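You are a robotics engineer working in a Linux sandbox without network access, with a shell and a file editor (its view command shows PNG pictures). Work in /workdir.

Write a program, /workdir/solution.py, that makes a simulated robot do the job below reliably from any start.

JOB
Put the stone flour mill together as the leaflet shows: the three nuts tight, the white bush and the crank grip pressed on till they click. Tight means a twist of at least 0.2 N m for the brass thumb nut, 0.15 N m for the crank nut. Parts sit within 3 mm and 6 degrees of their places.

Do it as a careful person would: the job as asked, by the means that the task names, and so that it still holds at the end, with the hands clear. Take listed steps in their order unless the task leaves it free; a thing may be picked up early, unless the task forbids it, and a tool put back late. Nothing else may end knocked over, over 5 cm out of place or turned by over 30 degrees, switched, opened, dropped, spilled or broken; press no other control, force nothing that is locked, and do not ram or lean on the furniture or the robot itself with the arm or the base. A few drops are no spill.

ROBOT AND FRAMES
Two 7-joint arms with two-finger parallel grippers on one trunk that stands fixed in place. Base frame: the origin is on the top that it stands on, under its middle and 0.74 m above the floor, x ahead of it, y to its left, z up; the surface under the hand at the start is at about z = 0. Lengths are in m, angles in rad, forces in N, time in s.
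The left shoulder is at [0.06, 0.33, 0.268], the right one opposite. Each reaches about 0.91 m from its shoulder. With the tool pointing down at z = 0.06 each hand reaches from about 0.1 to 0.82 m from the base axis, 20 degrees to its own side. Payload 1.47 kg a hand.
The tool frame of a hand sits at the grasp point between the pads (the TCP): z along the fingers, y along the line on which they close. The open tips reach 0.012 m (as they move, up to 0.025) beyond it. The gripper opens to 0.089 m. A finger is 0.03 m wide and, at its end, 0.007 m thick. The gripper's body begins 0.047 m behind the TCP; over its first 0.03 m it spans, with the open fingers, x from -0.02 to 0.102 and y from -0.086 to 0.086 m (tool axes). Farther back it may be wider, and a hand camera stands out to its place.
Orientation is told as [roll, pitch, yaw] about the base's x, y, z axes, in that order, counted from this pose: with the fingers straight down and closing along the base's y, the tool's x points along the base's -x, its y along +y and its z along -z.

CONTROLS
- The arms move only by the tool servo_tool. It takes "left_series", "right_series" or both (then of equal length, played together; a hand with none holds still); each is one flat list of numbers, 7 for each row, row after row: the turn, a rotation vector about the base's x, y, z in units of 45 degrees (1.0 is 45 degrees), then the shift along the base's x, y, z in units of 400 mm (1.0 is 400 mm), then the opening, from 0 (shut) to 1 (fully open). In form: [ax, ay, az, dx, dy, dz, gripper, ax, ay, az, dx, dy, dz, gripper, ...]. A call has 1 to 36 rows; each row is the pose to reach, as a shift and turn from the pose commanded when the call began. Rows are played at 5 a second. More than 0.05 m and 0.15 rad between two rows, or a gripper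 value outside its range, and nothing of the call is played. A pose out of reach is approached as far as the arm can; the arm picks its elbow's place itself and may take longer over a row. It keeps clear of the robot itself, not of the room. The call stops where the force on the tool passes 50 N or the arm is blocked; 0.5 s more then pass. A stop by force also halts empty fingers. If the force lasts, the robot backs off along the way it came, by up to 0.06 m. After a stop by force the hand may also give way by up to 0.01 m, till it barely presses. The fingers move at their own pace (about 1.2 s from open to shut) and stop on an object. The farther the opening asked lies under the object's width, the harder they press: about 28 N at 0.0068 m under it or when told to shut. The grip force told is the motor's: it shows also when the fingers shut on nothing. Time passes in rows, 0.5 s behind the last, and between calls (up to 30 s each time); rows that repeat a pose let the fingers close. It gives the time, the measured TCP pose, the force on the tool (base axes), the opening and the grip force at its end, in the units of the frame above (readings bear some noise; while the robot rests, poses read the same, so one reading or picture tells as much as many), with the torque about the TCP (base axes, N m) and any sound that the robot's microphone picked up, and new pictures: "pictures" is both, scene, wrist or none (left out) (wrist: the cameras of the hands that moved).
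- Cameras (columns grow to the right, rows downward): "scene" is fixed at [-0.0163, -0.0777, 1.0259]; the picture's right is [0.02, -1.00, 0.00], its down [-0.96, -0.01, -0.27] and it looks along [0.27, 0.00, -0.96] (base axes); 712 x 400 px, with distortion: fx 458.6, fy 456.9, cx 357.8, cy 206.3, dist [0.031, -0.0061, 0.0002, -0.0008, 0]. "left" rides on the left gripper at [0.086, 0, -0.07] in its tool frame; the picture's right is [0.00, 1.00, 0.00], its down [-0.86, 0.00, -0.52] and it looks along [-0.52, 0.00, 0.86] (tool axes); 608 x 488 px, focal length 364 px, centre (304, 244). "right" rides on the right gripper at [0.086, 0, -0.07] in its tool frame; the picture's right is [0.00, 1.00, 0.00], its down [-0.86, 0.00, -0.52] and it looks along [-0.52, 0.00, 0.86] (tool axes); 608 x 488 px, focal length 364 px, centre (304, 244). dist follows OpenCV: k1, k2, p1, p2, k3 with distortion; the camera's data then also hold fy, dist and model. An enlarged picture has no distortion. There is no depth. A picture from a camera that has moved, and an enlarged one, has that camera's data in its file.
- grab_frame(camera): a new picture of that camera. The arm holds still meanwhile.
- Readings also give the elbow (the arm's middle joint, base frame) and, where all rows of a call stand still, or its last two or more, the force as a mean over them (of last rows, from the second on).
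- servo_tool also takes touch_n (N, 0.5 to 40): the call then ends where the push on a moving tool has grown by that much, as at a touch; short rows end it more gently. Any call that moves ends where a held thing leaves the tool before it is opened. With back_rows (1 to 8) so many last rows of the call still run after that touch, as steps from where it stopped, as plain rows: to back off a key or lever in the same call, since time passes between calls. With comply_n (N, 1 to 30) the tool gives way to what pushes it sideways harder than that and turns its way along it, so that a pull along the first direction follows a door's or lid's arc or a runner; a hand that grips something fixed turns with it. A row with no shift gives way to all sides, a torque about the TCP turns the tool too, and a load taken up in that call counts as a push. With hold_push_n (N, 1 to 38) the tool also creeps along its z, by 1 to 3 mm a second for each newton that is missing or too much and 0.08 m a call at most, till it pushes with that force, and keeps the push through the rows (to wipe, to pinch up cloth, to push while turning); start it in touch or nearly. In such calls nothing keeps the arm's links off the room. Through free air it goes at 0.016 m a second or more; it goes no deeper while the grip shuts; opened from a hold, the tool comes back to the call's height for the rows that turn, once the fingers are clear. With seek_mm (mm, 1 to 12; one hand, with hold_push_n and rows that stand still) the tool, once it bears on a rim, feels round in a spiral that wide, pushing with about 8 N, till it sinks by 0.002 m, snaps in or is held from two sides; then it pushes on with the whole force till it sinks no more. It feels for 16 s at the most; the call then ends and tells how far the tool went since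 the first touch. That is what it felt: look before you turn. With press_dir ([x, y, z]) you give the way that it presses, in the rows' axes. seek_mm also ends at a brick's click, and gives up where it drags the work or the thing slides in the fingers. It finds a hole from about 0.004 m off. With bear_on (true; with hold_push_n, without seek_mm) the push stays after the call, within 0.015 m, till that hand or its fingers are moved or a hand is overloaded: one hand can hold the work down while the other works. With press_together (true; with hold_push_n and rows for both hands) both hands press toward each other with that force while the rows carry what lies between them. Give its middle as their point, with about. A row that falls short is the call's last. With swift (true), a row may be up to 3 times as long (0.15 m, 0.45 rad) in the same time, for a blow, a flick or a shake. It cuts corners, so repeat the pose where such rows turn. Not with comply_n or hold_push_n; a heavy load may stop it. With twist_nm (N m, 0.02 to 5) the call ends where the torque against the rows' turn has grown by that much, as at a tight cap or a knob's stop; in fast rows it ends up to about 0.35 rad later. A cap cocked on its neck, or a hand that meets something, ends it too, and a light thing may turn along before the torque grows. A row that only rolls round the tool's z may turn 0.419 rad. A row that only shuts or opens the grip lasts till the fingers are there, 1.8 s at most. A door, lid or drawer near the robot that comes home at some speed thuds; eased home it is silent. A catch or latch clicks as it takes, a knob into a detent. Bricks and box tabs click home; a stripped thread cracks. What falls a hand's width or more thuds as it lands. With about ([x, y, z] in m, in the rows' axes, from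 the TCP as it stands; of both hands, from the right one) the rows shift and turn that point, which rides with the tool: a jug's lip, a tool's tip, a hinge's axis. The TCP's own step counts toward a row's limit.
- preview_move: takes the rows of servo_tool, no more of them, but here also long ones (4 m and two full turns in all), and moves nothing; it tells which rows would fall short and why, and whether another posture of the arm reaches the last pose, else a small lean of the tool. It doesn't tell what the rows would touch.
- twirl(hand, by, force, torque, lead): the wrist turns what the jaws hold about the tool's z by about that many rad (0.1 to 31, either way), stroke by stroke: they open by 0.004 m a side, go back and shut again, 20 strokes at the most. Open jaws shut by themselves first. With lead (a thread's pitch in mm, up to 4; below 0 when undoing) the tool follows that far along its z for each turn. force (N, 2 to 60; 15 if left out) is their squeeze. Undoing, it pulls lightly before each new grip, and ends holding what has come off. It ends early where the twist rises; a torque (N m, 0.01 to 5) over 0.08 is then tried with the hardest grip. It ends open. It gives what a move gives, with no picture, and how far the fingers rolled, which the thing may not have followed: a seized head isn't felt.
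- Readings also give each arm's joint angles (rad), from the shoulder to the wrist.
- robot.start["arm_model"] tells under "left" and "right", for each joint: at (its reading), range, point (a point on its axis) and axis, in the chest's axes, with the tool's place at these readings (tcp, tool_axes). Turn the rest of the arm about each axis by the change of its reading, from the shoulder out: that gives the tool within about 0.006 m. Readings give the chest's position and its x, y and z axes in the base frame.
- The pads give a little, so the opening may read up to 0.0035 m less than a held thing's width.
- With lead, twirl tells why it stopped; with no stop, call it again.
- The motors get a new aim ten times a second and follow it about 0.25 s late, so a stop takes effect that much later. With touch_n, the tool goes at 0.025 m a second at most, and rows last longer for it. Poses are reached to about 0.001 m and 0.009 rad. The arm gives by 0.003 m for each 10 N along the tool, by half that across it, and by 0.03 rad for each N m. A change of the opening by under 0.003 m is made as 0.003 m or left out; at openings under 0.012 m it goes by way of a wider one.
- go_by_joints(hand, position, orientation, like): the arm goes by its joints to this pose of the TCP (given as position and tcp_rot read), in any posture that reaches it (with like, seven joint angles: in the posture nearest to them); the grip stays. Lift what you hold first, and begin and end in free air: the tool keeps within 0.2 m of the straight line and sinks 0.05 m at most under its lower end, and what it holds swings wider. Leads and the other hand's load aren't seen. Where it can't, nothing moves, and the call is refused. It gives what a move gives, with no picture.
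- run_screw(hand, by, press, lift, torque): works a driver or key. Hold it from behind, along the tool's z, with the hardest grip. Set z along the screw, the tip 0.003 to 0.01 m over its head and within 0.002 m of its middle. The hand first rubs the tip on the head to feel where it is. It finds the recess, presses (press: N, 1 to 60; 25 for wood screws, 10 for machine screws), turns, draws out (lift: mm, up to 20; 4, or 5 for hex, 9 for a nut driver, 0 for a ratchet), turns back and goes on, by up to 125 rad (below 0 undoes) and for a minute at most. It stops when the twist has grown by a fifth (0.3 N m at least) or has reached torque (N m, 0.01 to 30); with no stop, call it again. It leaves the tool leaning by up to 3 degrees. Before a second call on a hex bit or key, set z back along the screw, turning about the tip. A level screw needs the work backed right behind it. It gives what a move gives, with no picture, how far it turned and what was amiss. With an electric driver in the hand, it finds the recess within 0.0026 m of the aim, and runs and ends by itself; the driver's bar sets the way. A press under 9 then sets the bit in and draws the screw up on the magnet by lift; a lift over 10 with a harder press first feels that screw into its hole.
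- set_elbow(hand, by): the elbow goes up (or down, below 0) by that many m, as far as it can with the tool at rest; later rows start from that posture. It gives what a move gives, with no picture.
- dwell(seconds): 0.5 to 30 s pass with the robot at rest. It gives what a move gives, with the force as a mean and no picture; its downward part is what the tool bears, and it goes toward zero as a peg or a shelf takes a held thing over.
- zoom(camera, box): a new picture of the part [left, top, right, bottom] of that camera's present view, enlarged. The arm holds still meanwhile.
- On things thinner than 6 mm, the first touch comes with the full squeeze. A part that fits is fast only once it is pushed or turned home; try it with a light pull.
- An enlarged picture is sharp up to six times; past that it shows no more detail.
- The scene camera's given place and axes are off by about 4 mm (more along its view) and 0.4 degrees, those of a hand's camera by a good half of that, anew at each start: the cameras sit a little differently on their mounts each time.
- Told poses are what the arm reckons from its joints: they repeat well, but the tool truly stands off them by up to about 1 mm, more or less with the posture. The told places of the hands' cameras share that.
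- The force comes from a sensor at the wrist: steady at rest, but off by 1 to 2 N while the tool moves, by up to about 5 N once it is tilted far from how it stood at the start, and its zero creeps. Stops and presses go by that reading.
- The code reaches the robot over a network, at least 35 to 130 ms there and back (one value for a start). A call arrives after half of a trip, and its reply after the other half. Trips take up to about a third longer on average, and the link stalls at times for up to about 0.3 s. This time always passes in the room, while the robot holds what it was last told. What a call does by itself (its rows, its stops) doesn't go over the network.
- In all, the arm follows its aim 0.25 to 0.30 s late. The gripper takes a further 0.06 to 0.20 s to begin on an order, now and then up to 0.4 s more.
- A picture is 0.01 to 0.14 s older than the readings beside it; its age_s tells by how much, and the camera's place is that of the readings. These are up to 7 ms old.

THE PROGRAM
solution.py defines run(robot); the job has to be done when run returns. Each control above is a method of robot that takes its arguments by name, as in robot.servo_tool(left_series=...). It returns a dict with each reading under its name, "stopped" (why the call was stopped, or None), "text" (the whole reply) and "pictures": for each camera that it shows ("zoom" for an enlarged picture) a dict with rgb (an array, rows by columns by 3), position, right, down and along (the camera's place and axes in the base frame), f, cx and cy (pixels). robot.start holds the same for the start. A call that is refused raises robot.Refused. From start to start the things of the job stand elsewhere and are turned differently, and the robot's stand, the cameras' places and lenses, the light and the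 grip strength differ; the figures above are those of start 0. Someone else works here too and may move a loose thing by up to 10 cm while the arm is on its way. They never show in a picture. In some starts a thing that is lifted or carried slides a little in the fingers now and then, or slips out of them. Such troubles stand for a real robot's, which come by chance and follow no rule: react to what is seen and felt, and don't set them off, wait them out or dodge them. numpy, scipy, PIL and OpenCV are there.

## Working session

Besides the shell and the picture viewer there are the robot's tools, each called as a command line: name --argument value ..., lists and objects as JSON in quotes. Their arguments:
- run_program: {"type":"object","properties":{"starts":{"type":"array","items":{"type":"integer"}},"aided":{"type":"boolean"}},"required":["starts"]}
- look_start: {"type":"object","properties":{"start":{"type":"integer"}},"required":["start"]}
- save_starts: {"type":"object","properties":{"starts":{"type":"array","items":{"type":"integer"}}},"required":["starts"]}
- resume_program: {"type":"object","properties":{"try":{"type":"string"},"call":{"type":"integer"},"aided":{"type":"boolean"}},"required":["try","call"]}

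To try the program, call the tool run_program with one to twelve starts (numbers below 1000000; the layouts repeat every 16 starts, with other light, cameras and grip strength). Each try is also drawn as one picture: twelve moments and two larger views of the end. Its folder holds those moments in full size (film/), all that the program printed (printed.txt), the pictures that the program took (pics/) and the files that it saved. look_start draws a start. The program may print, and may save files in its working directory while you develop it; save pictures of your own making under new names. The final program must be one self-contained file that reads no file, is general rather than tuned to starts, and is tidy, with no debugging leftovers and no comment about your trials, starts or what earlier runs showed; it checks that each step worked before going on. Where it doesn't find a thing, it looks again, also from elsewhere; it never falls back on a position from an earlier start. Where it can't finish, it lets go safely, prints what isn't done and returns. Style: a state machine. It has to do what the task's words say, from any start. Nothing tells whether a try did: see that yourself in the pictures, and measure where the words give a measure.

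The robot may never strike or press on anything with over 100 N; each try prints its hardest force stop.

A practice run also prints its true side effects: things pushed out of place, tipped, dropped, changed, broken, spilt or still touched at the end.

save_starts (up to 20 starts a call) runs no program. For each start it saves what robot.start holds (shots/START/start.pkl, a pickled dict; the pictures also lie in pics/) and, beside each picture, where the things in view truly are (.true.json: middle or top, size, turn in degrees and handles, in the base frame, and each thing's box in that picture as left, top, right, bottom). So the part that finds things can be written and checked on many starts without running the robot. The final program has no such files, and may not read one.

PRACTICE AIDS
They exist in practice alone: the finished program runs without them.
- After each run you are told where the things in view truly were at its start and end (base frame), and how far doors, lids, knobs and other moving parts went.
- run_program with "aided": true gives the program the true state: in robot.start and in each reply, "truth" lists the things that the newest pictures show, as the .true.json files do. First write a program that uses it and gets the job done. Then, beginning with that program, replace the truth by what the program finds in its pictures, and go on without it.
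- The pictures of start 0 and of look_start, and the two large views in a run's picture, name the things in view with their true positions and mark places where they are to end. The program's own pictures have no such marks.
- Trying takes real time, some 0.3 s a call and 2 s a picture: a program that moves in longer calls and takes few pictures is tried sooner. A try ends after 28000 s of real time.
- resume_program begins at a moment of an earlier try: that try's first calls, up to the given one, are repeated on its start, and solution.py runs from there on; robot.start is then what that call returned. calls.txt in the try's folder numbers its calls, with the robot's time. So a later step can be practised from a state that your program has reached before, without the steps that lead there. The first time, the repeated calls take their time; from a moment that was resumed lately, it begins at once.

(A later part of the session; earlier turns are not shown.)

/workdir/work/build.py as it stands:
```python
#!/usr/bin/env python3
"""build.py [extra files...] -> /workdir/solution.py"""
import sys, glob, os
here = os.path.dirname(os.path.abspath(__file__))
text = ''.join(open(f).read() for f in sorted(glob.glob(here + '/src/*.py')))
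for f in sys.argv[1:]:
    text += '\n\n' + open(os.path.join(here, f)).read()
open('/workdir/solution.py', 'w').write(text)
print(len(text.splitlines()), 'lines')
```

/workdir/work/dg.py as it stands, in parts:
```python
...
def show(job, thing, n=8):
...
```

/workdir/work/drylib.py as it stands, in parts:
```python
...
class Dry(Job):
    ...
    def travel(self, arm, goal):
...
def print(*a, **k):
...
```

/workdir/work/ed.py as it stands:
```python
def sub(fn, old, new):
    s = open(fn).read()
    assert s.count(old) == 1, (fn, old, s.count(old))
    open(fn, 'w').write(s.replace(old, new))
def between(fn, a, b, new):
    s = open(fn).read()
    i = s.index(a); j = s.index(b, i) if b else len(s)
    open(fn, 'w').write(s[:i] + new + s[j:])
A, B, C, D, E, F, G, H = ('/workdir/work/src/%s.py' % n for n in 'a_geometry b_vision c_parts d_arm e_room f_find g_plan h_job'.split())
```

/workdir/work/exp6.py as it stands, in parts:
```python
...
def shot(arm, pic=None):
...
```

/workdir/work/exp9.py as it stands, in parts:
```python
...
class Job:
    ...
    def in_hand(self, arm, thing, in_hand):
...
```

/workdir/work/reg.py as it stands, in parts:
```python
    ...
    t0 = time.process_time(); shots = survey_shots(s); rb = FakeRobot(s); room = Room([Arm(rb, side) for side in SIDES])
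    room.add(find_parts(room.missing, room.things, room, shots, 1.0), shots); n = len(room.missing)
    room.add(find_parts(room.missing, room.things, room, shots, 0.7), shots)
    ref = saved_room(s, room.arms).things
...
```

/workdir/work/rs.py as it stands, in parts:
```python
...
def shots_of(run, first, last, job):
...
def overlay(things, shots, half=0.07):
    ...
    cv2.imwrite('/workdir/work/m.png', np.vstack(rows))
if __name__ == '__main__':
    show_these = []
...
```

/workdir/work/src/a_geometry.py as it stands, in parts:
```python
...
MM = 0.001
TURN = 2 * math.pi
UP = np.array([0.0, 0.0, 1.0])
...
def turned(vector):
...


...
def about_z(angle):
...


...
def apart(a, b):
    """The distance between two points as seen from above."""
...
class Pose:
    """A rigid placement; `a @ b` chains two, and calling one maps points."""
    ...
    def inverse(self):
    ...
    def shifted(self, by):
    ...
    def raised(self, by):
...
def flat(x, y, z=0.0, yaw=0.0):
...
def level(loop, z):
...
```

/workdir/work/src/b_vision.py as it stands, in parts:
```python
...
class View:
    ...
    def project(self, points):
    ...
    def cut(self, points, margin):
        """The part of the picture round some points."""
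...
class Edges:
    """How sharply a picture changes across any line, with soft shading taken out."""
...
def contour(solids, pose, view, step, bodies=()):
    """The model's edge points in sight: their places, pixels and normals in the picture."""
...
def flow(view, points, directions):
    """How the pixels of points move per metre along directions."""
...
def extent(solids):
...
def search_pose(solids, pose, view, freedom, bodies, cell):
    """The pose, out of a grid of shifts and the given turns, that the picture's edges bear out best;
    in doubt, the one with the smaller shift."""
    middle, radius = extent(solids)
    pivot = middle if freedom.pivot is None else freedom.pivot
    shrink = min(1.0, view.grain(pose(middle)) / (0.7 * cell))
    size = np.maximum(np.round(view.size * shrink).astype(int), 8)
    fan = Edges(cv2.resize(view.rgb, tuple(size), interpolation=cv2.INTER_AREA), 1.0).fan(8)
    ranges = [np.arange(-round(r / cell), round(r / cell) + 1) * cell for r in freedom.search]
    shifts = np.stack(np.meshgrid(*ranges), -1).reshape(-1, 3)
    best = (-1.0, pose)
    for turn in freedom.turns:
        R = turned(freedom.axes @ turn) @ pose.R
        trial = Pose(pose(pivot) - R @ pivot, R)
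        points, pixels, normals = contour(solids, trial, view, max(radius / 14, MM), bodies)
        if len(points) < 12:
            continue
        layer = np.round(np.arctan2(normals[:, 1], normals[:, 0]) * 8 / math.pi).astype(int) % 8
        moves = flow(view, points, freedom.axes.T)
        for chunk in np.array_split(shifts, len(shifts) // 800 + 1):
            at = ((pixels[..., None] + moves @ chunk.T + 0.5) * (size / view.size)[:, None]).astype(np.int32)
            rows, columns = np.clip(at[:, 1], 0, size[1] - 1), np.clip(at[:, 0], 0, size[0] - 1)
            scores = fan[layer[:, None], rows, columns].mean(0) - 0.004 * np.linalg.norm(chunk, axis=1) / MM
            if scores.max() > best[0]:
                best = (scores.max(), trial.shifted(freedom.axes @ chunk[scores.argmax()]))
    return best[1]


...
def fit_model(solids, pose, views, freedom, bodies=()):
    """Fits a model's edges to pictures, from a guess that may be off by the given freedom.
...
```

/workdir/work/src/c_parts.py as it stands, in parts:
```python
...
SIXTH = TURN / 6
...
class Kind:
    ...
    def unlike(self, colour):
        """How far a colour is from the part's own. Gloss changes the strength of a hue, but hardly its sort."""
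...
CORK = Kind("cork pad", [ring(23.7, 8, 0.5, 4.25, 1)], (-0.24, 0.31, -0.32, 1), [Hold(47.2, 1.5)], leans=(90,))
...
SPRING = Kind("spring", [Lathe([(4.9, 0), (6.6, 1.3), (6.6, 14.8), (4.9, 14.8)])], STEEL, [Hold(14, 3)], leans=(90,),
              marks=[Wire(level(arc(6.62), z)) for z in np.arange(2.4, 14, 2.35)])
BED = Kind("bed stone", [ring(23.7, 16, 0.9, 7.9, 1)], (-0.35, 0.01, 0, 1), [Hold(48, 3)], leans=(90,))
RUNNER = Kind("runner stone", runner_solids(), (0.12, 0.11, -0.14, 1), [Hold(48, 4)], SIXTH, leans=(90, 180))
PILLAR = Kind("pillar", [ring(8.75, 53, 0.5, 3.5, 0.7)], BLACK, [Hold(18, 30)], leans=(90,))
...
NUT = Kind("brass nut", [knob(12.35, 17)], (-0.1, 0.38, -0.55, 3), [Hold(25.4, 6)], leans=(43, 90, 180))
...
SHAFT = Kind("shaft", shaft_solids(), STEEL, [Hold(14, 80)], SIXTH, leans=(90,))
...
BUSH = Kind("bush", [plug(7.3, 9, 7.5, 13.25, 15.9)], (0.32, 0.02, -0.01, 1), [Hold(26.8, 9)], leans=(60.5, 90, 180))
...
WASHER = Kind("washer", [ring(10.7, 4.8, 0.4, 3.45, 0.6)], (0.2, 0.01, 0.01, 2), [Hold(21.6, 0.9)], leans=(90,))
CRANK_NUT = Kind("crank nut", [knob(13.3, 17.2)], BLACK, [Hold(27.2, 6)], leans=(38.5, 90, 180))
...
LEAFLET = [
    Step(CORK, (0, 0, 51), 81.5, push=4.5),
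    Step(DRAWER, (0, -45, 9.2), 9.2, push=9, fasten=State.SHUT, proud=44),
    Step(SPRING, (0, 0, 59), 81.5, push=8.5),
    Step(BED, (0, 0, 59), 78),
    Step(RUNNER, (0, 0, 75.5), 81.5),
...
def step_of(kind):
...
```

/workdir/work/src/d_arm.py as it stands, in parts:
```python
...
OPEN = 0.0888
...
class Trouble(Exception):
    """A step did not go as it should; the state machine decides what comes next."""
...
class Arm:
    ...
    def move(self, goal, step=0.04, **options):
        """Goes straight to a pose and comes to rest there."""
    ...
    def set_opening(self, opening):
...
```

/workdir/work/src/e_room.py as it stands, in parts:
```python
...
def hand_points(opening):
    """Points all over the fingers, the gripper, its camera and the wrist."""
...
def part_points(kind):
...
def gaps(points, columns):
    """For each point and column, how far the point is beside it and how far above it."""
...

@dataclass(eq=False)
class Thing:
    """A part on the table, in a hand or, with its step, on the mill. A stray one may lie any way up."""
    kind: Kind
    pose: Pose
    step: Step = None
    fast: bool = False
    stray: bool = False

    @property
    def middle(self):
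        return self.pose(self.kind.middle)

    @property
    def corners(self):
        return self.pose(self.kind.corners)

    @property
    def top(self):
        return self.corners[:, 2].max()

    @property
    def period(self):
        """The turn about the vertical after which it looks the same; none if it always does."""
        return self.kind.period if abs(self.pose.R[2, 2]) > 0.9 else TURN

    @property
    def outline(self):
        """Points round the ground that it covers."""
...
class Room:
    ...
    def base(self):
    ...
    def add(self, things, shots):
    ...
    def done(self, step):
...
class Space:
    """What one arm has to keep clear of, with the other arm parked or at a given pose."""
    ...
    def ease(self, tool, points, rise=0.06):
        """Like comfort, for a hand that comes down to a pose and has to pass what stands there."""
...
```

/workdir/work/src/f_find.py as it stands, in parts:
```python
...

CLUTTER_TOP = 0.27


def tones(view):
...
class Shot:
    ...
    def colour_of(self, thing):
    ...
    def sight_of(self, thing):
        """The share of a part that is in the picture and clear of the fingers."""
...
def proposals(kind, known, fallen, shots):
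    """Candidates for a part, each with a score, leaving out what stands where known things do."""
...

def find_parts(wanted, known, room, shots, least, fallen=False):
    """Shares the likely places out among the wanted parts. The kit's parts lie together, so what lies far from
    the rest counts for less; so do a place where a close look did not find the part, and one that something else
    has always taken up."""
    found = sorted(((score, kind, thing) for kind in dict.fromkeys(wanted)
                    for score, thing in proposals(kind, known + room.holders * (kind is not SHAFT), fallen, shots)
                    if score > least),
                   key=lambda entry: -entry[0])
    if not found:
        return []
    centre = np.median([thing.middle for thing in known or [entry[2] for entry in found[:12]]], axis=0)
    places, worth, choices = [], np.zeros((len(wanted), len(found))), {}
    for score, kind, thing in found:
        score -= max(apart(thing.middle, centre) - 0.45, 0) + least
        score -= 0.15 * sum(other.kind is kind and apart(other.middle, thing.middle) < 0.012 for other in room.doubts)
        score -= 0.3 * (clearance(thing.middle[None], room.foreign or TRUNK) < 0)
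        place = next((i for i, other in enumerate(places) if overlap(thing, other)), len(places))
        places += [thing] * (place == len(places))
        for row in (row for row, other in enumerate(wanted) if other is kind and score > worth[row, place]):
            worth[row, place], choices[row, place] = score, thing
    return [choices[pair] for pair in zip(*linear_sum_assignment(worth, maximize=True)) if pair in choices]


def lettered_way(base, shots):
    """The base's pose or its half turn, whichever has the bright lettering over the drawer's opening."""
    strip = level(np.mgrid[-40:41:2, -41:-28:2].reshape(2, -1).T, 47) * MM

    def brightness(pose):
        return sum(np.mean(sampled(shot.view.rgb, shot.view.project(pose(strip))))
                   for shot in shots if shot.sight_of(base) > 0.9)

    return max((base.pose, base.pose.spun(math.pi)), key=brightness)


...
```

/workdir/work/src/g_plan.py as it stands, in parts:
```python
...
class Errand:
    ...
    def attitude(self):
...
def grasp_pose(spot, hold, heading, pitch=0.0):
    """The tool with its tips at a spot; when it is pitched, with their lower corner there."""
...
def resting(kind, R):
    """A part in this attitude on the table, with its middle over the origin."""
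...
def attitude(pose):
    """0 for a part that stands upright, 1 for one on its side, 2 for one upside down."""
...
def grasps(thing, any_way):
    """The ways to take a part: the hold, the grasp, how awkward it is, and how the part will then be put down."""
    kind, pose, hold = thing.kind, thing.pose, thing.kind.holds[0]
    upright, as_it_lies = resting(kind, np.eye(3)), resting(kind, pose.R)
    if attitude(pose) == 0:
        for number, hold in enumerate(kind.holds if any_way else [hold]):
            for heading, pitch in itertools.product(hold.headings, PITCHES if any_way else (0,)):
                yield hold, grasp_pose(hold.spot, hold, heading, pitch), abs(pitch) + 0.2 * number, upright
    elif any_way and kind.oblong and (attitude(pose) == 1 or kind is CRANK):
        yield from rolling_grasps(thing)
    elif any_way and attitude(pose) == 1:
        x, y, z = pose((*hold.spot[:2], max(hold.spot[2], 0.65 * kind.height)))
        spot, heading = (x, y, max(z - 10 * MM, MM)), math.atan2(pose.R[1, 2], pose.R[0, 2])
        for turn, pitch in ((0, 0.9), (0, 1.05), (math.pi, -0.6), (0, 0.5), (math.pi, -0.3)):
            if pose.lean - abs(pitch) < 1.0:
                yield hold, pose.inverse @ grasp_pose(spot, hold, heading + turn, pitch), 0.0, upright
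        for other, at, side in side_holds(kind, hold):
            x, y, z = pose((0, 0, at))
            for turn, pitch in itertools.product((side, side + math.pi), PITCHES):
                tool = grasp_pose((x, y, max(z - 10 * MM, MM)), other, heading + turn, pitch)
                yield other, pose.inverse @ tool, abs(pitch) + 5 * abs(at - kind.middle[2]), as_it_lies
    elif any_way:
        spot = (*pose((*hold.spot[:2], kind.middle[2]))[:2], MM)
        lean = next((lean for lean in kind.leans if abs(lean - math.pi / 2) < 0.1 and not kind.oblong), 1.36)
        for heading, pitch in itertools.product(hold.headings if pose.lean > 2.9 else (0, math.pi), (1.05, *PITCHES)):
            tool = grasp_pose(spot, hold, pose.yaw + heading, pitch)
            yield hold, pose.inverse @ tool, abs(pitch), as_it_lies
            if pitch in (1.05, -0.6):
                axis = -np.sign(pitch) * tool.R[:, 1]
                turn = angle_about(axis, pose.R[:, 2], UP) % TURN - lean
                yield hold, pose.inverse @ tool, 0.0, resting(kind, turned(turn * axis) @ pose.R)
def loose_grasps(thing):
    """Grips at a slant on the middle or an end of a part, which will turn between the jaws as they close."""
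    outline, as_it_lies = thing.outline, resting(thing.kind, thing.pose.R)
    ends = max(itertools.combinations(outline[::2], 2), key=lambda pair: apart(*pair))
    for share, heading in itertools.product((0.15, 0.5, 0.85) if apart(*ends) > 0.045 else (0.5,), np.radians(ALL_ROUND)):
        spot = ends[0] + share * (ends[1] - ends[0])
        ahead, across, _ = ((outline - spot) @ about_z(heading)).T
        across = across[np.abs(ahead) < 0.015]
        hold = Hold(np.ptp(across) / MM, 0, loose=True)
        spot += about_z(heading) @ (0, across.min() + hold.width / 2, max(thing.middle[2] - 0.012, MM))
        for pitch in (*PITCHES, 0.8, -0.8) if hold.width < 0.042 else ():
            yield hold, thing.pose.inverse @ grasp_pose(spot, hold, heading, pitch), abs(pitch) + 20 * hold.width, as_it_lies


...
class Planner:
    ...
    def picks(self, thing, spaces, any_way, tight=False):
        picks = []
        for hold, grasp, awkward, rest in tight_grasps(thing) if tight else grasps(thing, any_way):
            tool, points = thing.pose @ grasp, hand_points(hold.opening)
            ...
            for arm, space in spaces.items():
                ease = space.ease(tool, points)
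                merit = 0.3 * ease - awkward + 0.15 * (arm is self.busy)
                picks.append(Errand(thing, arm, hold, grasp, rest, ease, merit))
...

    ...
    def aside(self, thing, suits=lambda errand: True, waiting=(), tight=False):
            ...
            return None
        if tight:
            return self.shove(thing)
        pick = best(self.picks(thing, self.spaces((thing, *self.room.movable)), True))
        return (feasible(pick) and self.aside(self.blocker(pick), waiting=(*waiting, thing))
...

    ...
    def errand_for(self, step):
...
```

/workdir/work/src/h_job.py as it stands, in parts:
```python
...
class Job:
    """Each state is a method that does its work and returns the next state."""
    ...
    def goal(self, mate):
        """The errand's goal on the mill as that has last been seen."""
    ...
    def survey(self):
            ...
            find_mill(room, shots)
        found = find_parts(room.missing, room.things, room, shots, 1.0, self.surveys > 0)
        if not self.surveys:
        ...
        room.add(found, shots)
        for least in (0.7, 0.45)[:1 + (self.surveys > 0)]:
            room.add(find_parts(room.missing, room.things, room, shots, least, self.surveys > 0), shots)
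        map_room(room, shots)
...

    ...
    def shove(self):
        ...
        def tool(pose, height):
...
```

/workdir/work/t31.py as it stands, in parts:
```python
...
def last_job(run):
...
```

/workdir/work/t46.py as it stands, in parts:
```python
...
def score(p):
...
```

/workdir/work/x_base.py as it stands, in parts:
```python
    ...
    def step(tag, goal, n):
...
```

View /workdir/work/m.png

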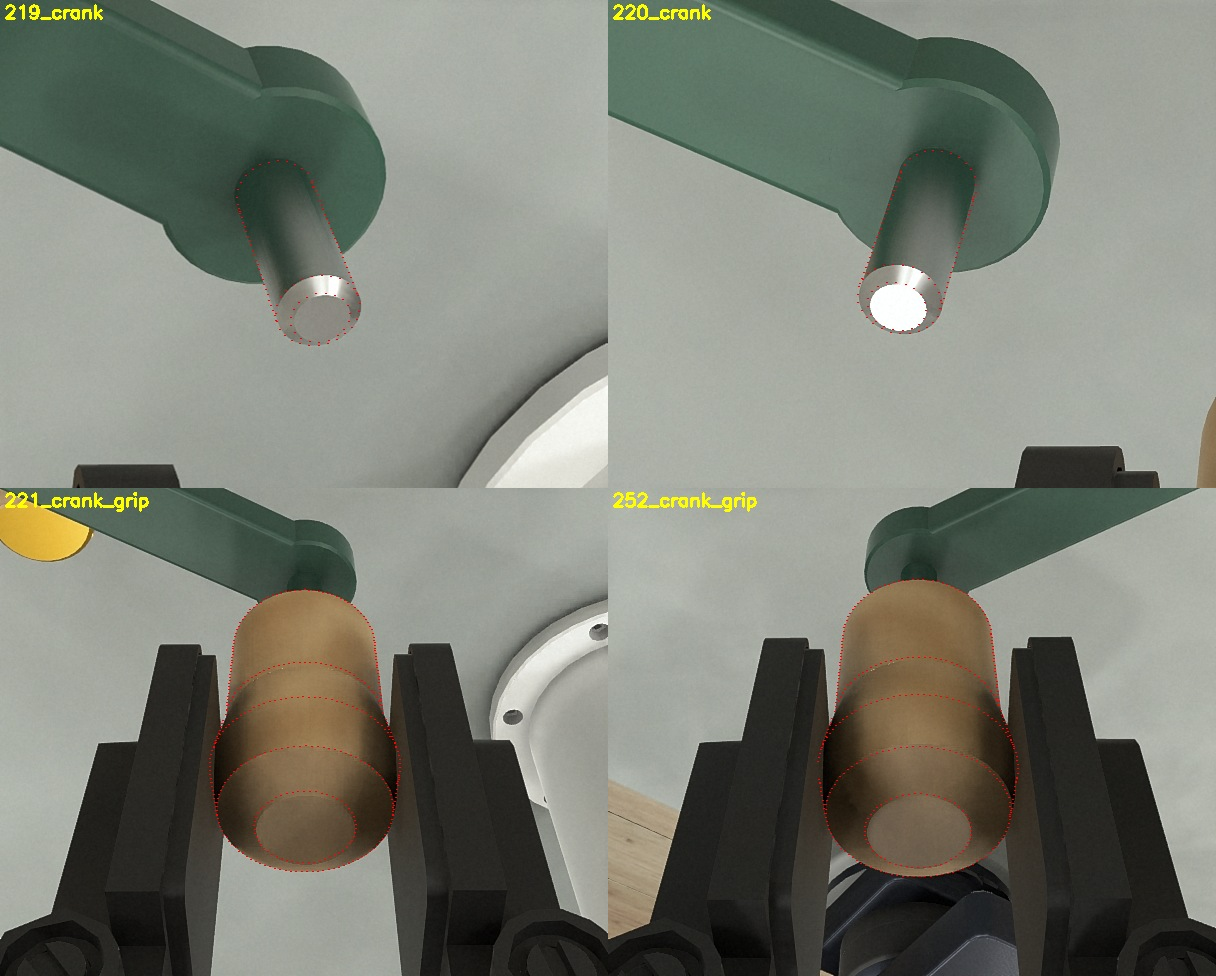

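```bash
cd /workdir/work; cat > e56.py <<'EOF'
from ed import *
sub(F, '''def lettered_way(base, shots):''', '''def perches(kind, room, views):
    """A round part is lowered on the mill in every place and with its axis every way. These are the poses that the
    pictures' edges bear out best, each with a score."""
    centre, span = room.base.pose.p, np.arange(-150, 151) * MM
    cells = centre + level(np.array(list(itertools.product(span, span))), 0)
    beside, above = gaps(cells, [piece for thing in room.mill for piece in thing.columns])
    relief = np.where(beside < 0, -above, 0).max(axis=1).reshape(len(span), -1)
    spots = 3 * np.argwhere(relief[::3, ::3] > 0)
    fans = [[cv2.blur(cv2.dilate(layer, None), (3, 3)) for layer in Edges(view.rgb, 1.0).fan(8)] for view in views]
    fans = [np.array(fan) - 0.7 * np.mean(fan, axis=0) for fan in fans]
    for lean in np.linspace(0, math.pi, 17):
        for bearing in np.linspace(0, TURN, 1 + int(32 * math.sin(lean)), endpoint=False):
            pose = Pose(centre + 0.08 * UP, turned(lean * about_z(bearing)[:, 0])) @ Pose(-kind.middle)
            points, scores = (part_points(kind) - kind.middle) @ pose.R.T, 0.0
            under = relief[tuple(np.moveaxis(spots[:, None] + np.round(points[:, :2] / MM).astype(int), -1, 0))]
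            shifts = np.column_stack([span[spots], (under - points[:, 2]).max(axis=1) - 0.08])
            for view, fan in zip(views, fans):
                rim, _, normals = contour(kind.solids, pose, view, extent(kind.solids)[1] / 5)
                at = np.clip(np.round(view.project(rim + shifts[:, None])), 0, view.size - 1).astype(int)
                scores += fan[layer_of(normals), at[..., 1], at[..., 0]].sum(axis=1) / (len(rim) + 10)
            yield from ((scores[i], pose.shifted(shifts[i])) for i in np.argsort(-scores)[:3])


def find_on_mill(kind, room, shots):
    """A round part that has fallen on the mill and stayed there, as a list of one or none."""
    shots = sorted((shot for shot in shots if shot.sight_of(room.base) > 0.8),
                   key=lambda shot: apart(shot.view.pose.p, room.base.pose.p))[:5]
    views, bodies = [shot.view for shot in shots], [(thing.kind.solids, thing.pose) for thing in room.mill]
    freedom, found = Freedom((0, 0, 0), (3 * MM, 3 * MM, 3 * MM, 0.1, 0.1, 0.1)), [(0.5, [])]
    for _, pose in sorted(perches(kind, room, views), key=lambda perch: -perch[0])[:30] if len(views) > 1 else ():
        near = [view.cut(pose(kind.corners), 0.015) for view in views]
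        fit = fit_model(kind.solids, fit_model(kind.solids, pose, near, freedom, bodies).pose, near, freedom, bodies)
        thing = Thing(kind, fit.pose)
        off_colour = np.percentile([kind.unlike(shot.colour_of(thing)) for shot in shots], 25)
        found.append((fit.share - 0.15 * max(off_colour - 1, 0), [thing]))
    return max(found, key=lambda pair: pair[0])[1]


def lettered_way(base, shots):''')
sub(B, '''        layer = np.round(np.arctan2(normals[:, 1], normals[:, 0]) * 8 / math.pi).astype(int) % 8
        moves = flow(view, points, freedom.axes.T)
''', '''        layer, moves = layer_of(normals), flow(view, points, freedom.axes.T)
''')
sub(B, '''@dataclass
class Freedom:''', '''def layer_of(normals):
    """The layer of a fan of eight that goes with each normal."""
    return np.round(np.arctan2(normals[:, 1], normals[:, 0]) * 8 / math.pi).astype(int) % 8


@dataclass
class Freedom:''')
EOF
python3 e56.py; cat > t87.py <<'EOF'
from rs import *
from t31 import last_job
import time
def rank(kind, room, shots, n=3):
    t0 = time.time()
    shots = sorted((shot for shot in shots if shot.sight_of(room.base) > 0.8), key=lambda shot: apart(shot.view.pose.p, room.base.pose.p))[:5]
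    views, bodies = [shot.view for shot in shots], [(thing.kind.solids, thing.pose) for thing in room.mill]
    freedom, found = Freedom((0, 0, 0), (3 * MM, 3 * MM, 3 * MM, 0.1, 0.1, 0.1)), []
    ps = sorted(perches(kind, room, views), key=lambda perch: -perch[0])[:30]; t1 = time.time()
    for i, (s, pose) in enumerate(ps):
        near = [view.cut(pose(kind.corners), 0.015) for view in views]
        fit = fit_model(kind.solids, fit_model(kind.solids, pose, near, freedom, bodies).pose, near, freedom, bodies)
        thing = Thing(kind, fit.pose)
        off = np.percentile([kind.unlike(shot.colour_of(thing)) for shot in shots], 25)
        found.append((fit.share - 0.15 * max(off - 1, 0), fit.share, off, i, s, thing, fit.count))
    found.sort(key=lambda f: -f[0])
    print(kind.name, len(views), 'views cpu %.0f+%.0f' % (t1 - t0, time.time() - t1))
    for f in found[:n]: print('    %.2f share %.2f colour %.1f coarse #%d %.2f' % f[:5], (f[5].middle / MM).round(), 'lean %.0f n %d' % (math.degrees(f[5].pose.lean), f[6]))
    return found[0][5]
if __name__ == '__main__':
    job = last_job('042_start144'); tops = []
    for a, b in ((168, 203), (204, 236)):
        shots = shots_of('042_start144', a, b, job); tops.append(rank(BED, job.room, shots))
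    for kind in (NUT, PILLAR, WASHER, SPRING, RUNNER, CRANK_NUT): rank(kind, job.room, shots, 1)
    overlay(tops, shots)
EOF
python3 t87.py
```

```text
bed stone 2 views cpu 5+3
    0.64 share 0.64 colour 0.3 coarse #20 0.58 [333.  56.  60.] lean 157 n 620
    0.55 share 0.55 colour 0.4 coarse #29 0.58 [333.  56.  61.] lean 22 n 1038
    0.54 share 0.54 colour 0.3 coarse #26 0.58 [335.  56.  59.] lean 25 n 993
bed stone 4 views cpu 8+6
    0.69 share 0.69 colour 0.3 coarse #4 1.04 [331.  54.  61.] lean 162 n 1299
    0.68 share 0.68 colour 0.3 coarse #6 1.03 [331.  54.  62.] lean 162 n 1302
    0.67 share 0.67 colour 0.3 coarse #22 0.98 [331.  54.  62.] lean 162 n 1299
brass nut 4 views cpu 11+8
    0.41 share 0.62 colour 2.5 coarse #2 1.21 [313. -23.  56.] lean 88 n 1968
pillar 4 views cpu 8+4
    0.38 share 0.44 colour 1.4 coarse #16 0.92 [329.  57.  62.] lean 106 n 959
washer 4 views cpu 8+5
    0.20 share 0.59 colour 3.6 coarse #28 1.27 [320. -24.  56.] lean 91 n 1388
spring 4 views cpu 7+4
    0.44 share 0.44 colour 0.9 coarse #22 1.03 [333.  43.  65.] lean 137 n 1221
runner stone 4 views cpu 13+10
    0.35 share 0.56 colour 2.4 coarse #13 0.98 [315. -22.  68.] lean 79 n 2094
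crank nut 4 views cpu 12+8
    0.18 share 0.52 colour 3.2 coarse #1 1.21 [315. -18.  61.] lean 94 n 2090
```

View /workdir/work/m.png

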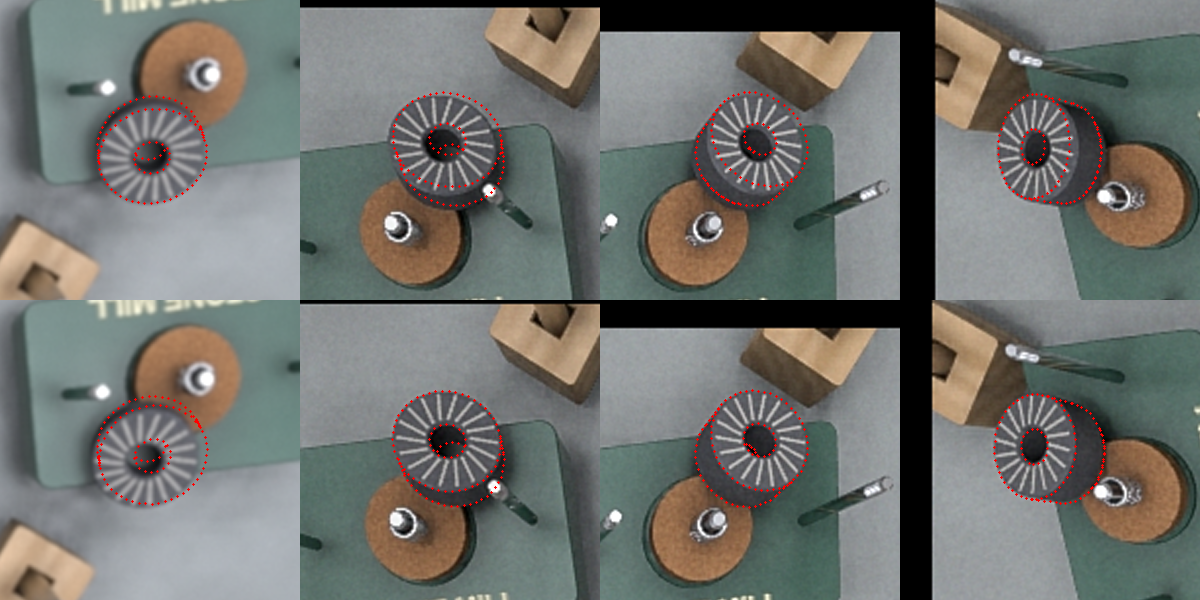

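```bash
cd /workdir/work; cat > e57.py <<'EOF'
from ed import *
between(F, "def perches(kind, room, views):", "def lettered_way(base, shots):", "")
sub(F, "def find_parts(wanted, known, room, shots, least, fallen=False):", '''def perches(kind, room, views):
    """Lowers a round part on the mill in every place and with its axis every way, and gives the poses that the
    pictures' edges bear out best, each with a score."""
    centre, span = room.base.pose.p, np.arange(-150, 151) * MM
    cells = centre + level(np.array(list(itertools.product(span, span))), 0)
    beside, above = gaps(cells, [piece for thing in room.mill for piece in thing.columns])
    relief = np.where(beside < 0, -above, 0).max(axis=1).reshape(len(span), -1)
    spots = 3 * np.argwhere(relief[::3, ::3] > 0)
    fans = [[cv2.blur(cv2.dilate(layer, None), (3, 3)) for layer in Edges(view.rgb, 1.0).fan(8)] for view in views]
    fans = [np.array(fan) - 0.7 * np.mean(fan, axis=0) for fan in fans]
    for lean in np.arange(0, max(kind.leans) + 0.15, TURN / 32):
        for bearing in np.linspace(0, TURN, 1 + int(32 * math.sin(lean)), endpoint=False):
            pose = Pose(centre + 0.08 * UP, about_z(bearing) @ turned((0, lean, 0))) @ Pose(-kind.middle)
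            points, scores = (part_points(kind) - kind.middle) @ pose.R.T, 0.0
            under = relief[tuple(np.moveaxis(spots[:, None] + np.round(points[:, :2] / MM).astype(int), -1, 0))]
            shifts = np.column_stack([span[spots], (under - points[:, 2]).max(axis=1) - 0.08])
            for view, fan in zip(views, fans):
                rim, _, normals = contour(kind.solids, pose, view, extent(kind.solids)[1] / 5)
                at = np.clip(np.round(view.project(rim + shifts[:, None])), 0, view.size - 1).astype(int)
                scores += fan[layer_of(normals), at[..., 1], at[..., 0]].sum(axis=1) / (len(rim) + 10)
            yield from ((scores[i], pose.shifted(shifts[i])) for i in np.argsort(-scores)[:3])


def proposals_on_mill(kind, room, shots):
    """Candidates, each with a score, for a round part that has fallen on the mill and stayed there."""
    shots = sorted(shots, key=lambda shot: apart(shot.view.pose.p, room.base.pose.p) - shot.sight_of(room.base))[:4]
    views, bodies = [shot.view for shot in shots], [(thing.kind.solids, thing.pose) for thing in room.mill]
    freedom, tried = Freedom((0, 0, 0), (3 * MM, 3 * MM, 3 * MM, 0.1, 0.1, 0.1)), []
    for _, pose in sorted(perches(kind, room, views), key=lambda perch: -perch[0]):
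        if len(tried) < 40 and sum(apart(pose(kind.middle), other) < 0.015 for other in tried) < 8:
            tried.append(pose(kind.middle))
            near = [view.cut(pose(kind.corners), 0.015) for view in views]
            fit = fit_model(kind.solids, fit_model(kind.solids, pose, near, freedom, bodies).pose, near, freedom, bodies)
            thing = Thing(kind, fit.pose)
            off_colour = np.percentile([kind.unlike(shot.colour_of(thing)) for shot in shots], 25)
            yield 1.5 * fit.share - 0.25 * max(off_colour, 1), thing


def find_parts(room, shots, least, fallen):''')
sub(F, '''    """Shares the likely places out among the wanted parts. The kit's parts lie together, so what lies far from
    the rest counts for less; so do a place where a close look did not find the part, and one that something else
    has always taken up."""
    found = sorted(((score, kind, thing) for kind in dict.fromkeys(wanted)
                    for score, thing in proposals(kind, known + room.holders * (kind is not SHAFT), fallen, shots)
                    if score > least),
                   key=lambda entry: -entry[0])
    if not found:
        return []
''', '''    """Shares the likely places out among the missing parts; the mill's top is searched last. The kit's parts lie
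    together, so what lies far from the rest counts for less; so do a place where a close look did not find the
    part, and one that something else has always taken up."""
    wanted, known, found = room.missing, room.things, []
    for kind in dict.fromkeys(wanted):
        scored = list(proposals(kind, known + room.holders * (kind is not SHAFT), fallen, shots))
        if least == FAINT and room.mill and kind.period <= SIXTH:
            scored += proposals_on_mill(kind, room, shots)
        found += [(score, kind, thing) for score, thing in scored if score > least]
    if not found:
        return []
    found.sort(key=lambda entry: -entry[0])
''')
sub(F, "CLUTTER_TOP = 0.27\n", "CLUTTER_TOP = 0.27\nSURE, LIKELY, FAINT = 1.0, 0.7, 0.45\n")
sub(H, "find_parts(room.missing, room.things, room, shots, 1.0, self.surveys > 0)", "find_parts(room, shots, SURE, self.surveys > 0)")
sub(H, "for least in (0.7, 0.45)[:1 + (self.surveys > 0)]:", "for least in (LIKELY, FAINT)[:1 + (self.surveys > 0)]:")
sub(H, "find_parts(room.missing, room.things, room, shots, least, self.surveys > 0)", "find_parts(room, shots, least, self.surveys > 0)")
sub(E, '''    @property
    def period(self):
        """The turn about the vertical''', '''    @property
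    def foot(self):
        return self.pose(part_points(self.kind))[:, 2].min()

    @property
    def perched(self):
        """Whether it lies on the mill rather than on the table."""
        return self.foot > 0.03

    @property
    def period(self):
        """The turn about the vertical''')
sub(G, '''    upright, as_it_lies = resting(kind, np.eye(3)), resting(kind, pose.R)
    if attitude(pose) == 0:
''', '''    upright, as_it_lies, lowest = resting(kind, np.eye(3)), resting(kind, pose.R), thing.foot + MM
    if attitude(pose) == 0 and (any_way or not thing.perched or pose.lean < 0.01):
''')
sub(G, "spot, heading = (x, y, max(z - 10 * MM, MM)), math.atan2", "spot, heading = (x, y, max(z - 10 * MM, lowest)), math.atan2")
sub(G, "tool = grasp_pose((x, y, max(z - 10 * MM, MM)), other,", "tool = grasp_pose((x, y, max(z - 10 * MM, lowest)), other,")
sub(G, "spot = (*pose((*hold.spot[:2], kind.middle[2]))[:2], MM)", "spot = (*pose((*hold.spot[:2], kind.middle[2]))[:2], lowest)")
sub(G, "max(thing.middle[2] - 0.012, MM))", "max(thing.middle[2] - 0.012, thing.foot + MM))")
sub(G, '''        picks = []
        for hold, grasp, awkward, rest in tight_grasps''', '''        picks, skim = [], 2.5 * MM * thing.perched
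        for hold, grasp, awkward, rest in tight_grasps''')
sub(G, "                ease = space.ease(tool, points)\n                merit", "                ease = space.ease(tool.raised(skim), points)\n                merit")
sub(G, '''        if tight:
            return self.shove(thing)
''', '''        if tight:
            return None if thing.perched else self.shove(thing)
''')
EOF
python3 e57.py; sed -i 's/find_parts(room.missing, room.things, room, shots, 1.0)/find_parts(room, shots, 1.0, False)/; s/find_parts(room.missing, room.things, room, shots, 0.7)/find_parts(room, shots, 0.7, False)/' reg.py
cat > t87.py <<'EOF'
from rs import *
from t31 import last_job
import time
def rank(kind, room, shots, n=3):
    t0 = time.time(); found = sorted(proposals_on_mill(kind, room, shots), key=lambda f: -f[0])
    print(kind.name, 'cpu %.0f' % (time.time() - t0), *('| %.2f %s lean %.0f' % (s, (t.middle / MM).round(), math.degrees(t.pose.lean)) for s, t in found[:n]), flush=True)
    return found[0][1]
if __name__ == '__main__':
    job = last_job('042_start144'); tops = []
    for a, b in ((168, 203), (204, 236), (237, 269)):
        shots = shots_of('042_start144', a, b, job); tops.append(rank(BED, job.room, shots))
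    for kind in (NUT, SPRING): rank(kind, job.room, shots, 1)
    job.room.things = [t for t in job.room.things if t.kind is not BED]
    job.room.add(find_parts(job.room, shots, FAINT, True), shots)
    show(job, job.room.things[-1], 4)
    e = job.planner.errand_for(step_of(BED)); print(e and (e.arm.side, e.ease, e.goal.p, e.goal.lean, e.step))
EOF
python3 t87.py
```

```text
bed stone cpu 7 | 0.67 [333.  56.  61.] lean 23 | 0.62 [333.  56.  61.] lean 25 | 0.61 [334.  56.  60.] lean 27
bed stone cpu 13 | 0.76 [331.  54.  62.] lean 17 | 0.75 [331.  54.  62.] lean 19 | 0.74 [331.  54.  62.] lean 19
bed stone cpu 12 | 0.67 [332.  56.  59.] lean 17 | 0.66 [330.  54.  61.] lean 18 | 0.59 [331.  57.  63.] lean 5
brass nut cpu 21 | 0.50 [302. -23.  58.] lean 94
spring cpu 10 | 0.57 [339.  42.  56.] lean 66
thing bed stone [0.332 0.056 0.059] axis [0.196 0.228 0.954] base [ 0.313  0.021 -0.   ]
336 picks 15 feasible
   left lean 0.17 ease 0.22 rest 0.00 leeway 0.329 hand(pt [15. 39. 20.] col [0.31 0.02] top 0.05)=-0.04 q7^=1.26
   left lean 0.17 ease 0.19 rest 0.00 leeway 0.289 hand(pt [-15. -39.  20.] col [0.31 0.02] top 0.05)=-0.12 q7=2.61
   left lean 0.13 ease 0.19 rest 0.00 leeway 0.326 hand(pt [-27.  39. -47.] col [0.37 0.03] top 0.12)=-0.05 q7^=1.65
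   right lean 0.17 ease 0.29 rest 0.00 leeway 0.220 hand(pt [15. 39. 20.] col [0.31 0.02] top 0.05)=-0.04 q7=3.61
('left', np.float64(0.22064693152011544), array([0.28 , 0.136, 0.   ]), 0.0, None)
```

```bash
cd /workdir/work; cat > inject4.py <<'EOF'
# ---- development harness: parts let go over the mill on purpose
_SURVEYS, _LIMIT = 12, 3300
_align = Job.align
def _dropping_align(self):
    n = LEAFLET.index(self.step); seed = int(os.getcwd().split('start')[-1])
    rng = np.random.default_rng([seed, n]); done = self.__dict__.setdefault('dropped', set())
    odds = {CORK: 0.4, SPRING: 0.3, BED: 0.4, RUNNER: 0.5, PILLAR: 0.15, NUT: 0.2, BUSH: 0.4, WASHER: 0.4, CRANK_NUT: 0.3}.get(self.step.kind, 0.0)
    if n in done or rng.random() > odds: return _align(self)
    done.add(n); arm, thing = self.errand.arm, self.errand.thing; space = Space(self.room, arm, (thing,))
    pts = np.vstack([hand_points(arm.width + 0.012), arm.in_hand(part_points(thing.kind))]); choices = []
    for _ in range(400):
        local = np.array([rng.uniform(-58, 58), rng.uniform(-36, 36), 0]) * MM; r = np.linalg.norm(local)
        if r < (0.017 if n > 13 else 0.03) or (n > 13 and r > 0.023): continue
        at = self.room.base.pose(local)
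        for z in np.arange(0.052, 0.23, 0.004):
            tool = flat(*at[:2], z, self.errand.goal.yaw + rng.normal() * 0.5) @ arm.in_hand.inverse
            if space.ease(tool, pts) > 0.1: choices.append((z + rng.uniform(0, 0.02), tool)); break
        if len(choices) > 5: break
    if not choices: return _align(self)
    tool = min(choices, key=lambda c: c[0])[1]
    self.travel(arm, tool.raised(max(0.03, self.over_mill + 0.02 - tool.p[2]))); arm.move(tool, 0.01, touch_n=6)
    print('    DROPPED', thing.kind.name, thing.middle / MM, 'on base', self.room.base.pose.inverse(thing.middle) / MM)
    arm.set_opening(min(arm.width + 0.012, OPEN)); arm.gripped = 1.0
    arm.move(arm.aim.raised(max(0.03, self.over_mill + 0.03 - tool.p[2])), 0.02)
    raise Trouble('dropped on purpose')
Job.align = _dropping_align
EOF
python3 build.py devlog.py inject4.py; timeout 500 python3 reg.py 0,3,5,9
```

```text
2969 lines
0 second pass 0 missing [] bad [] cpu 17
3 second pass 0 missing [] bad [] cpu 15
5 second pass 1 missing [] bad [] cpu 17
9 second pass 1 missing [] bad [] cpu 18
```

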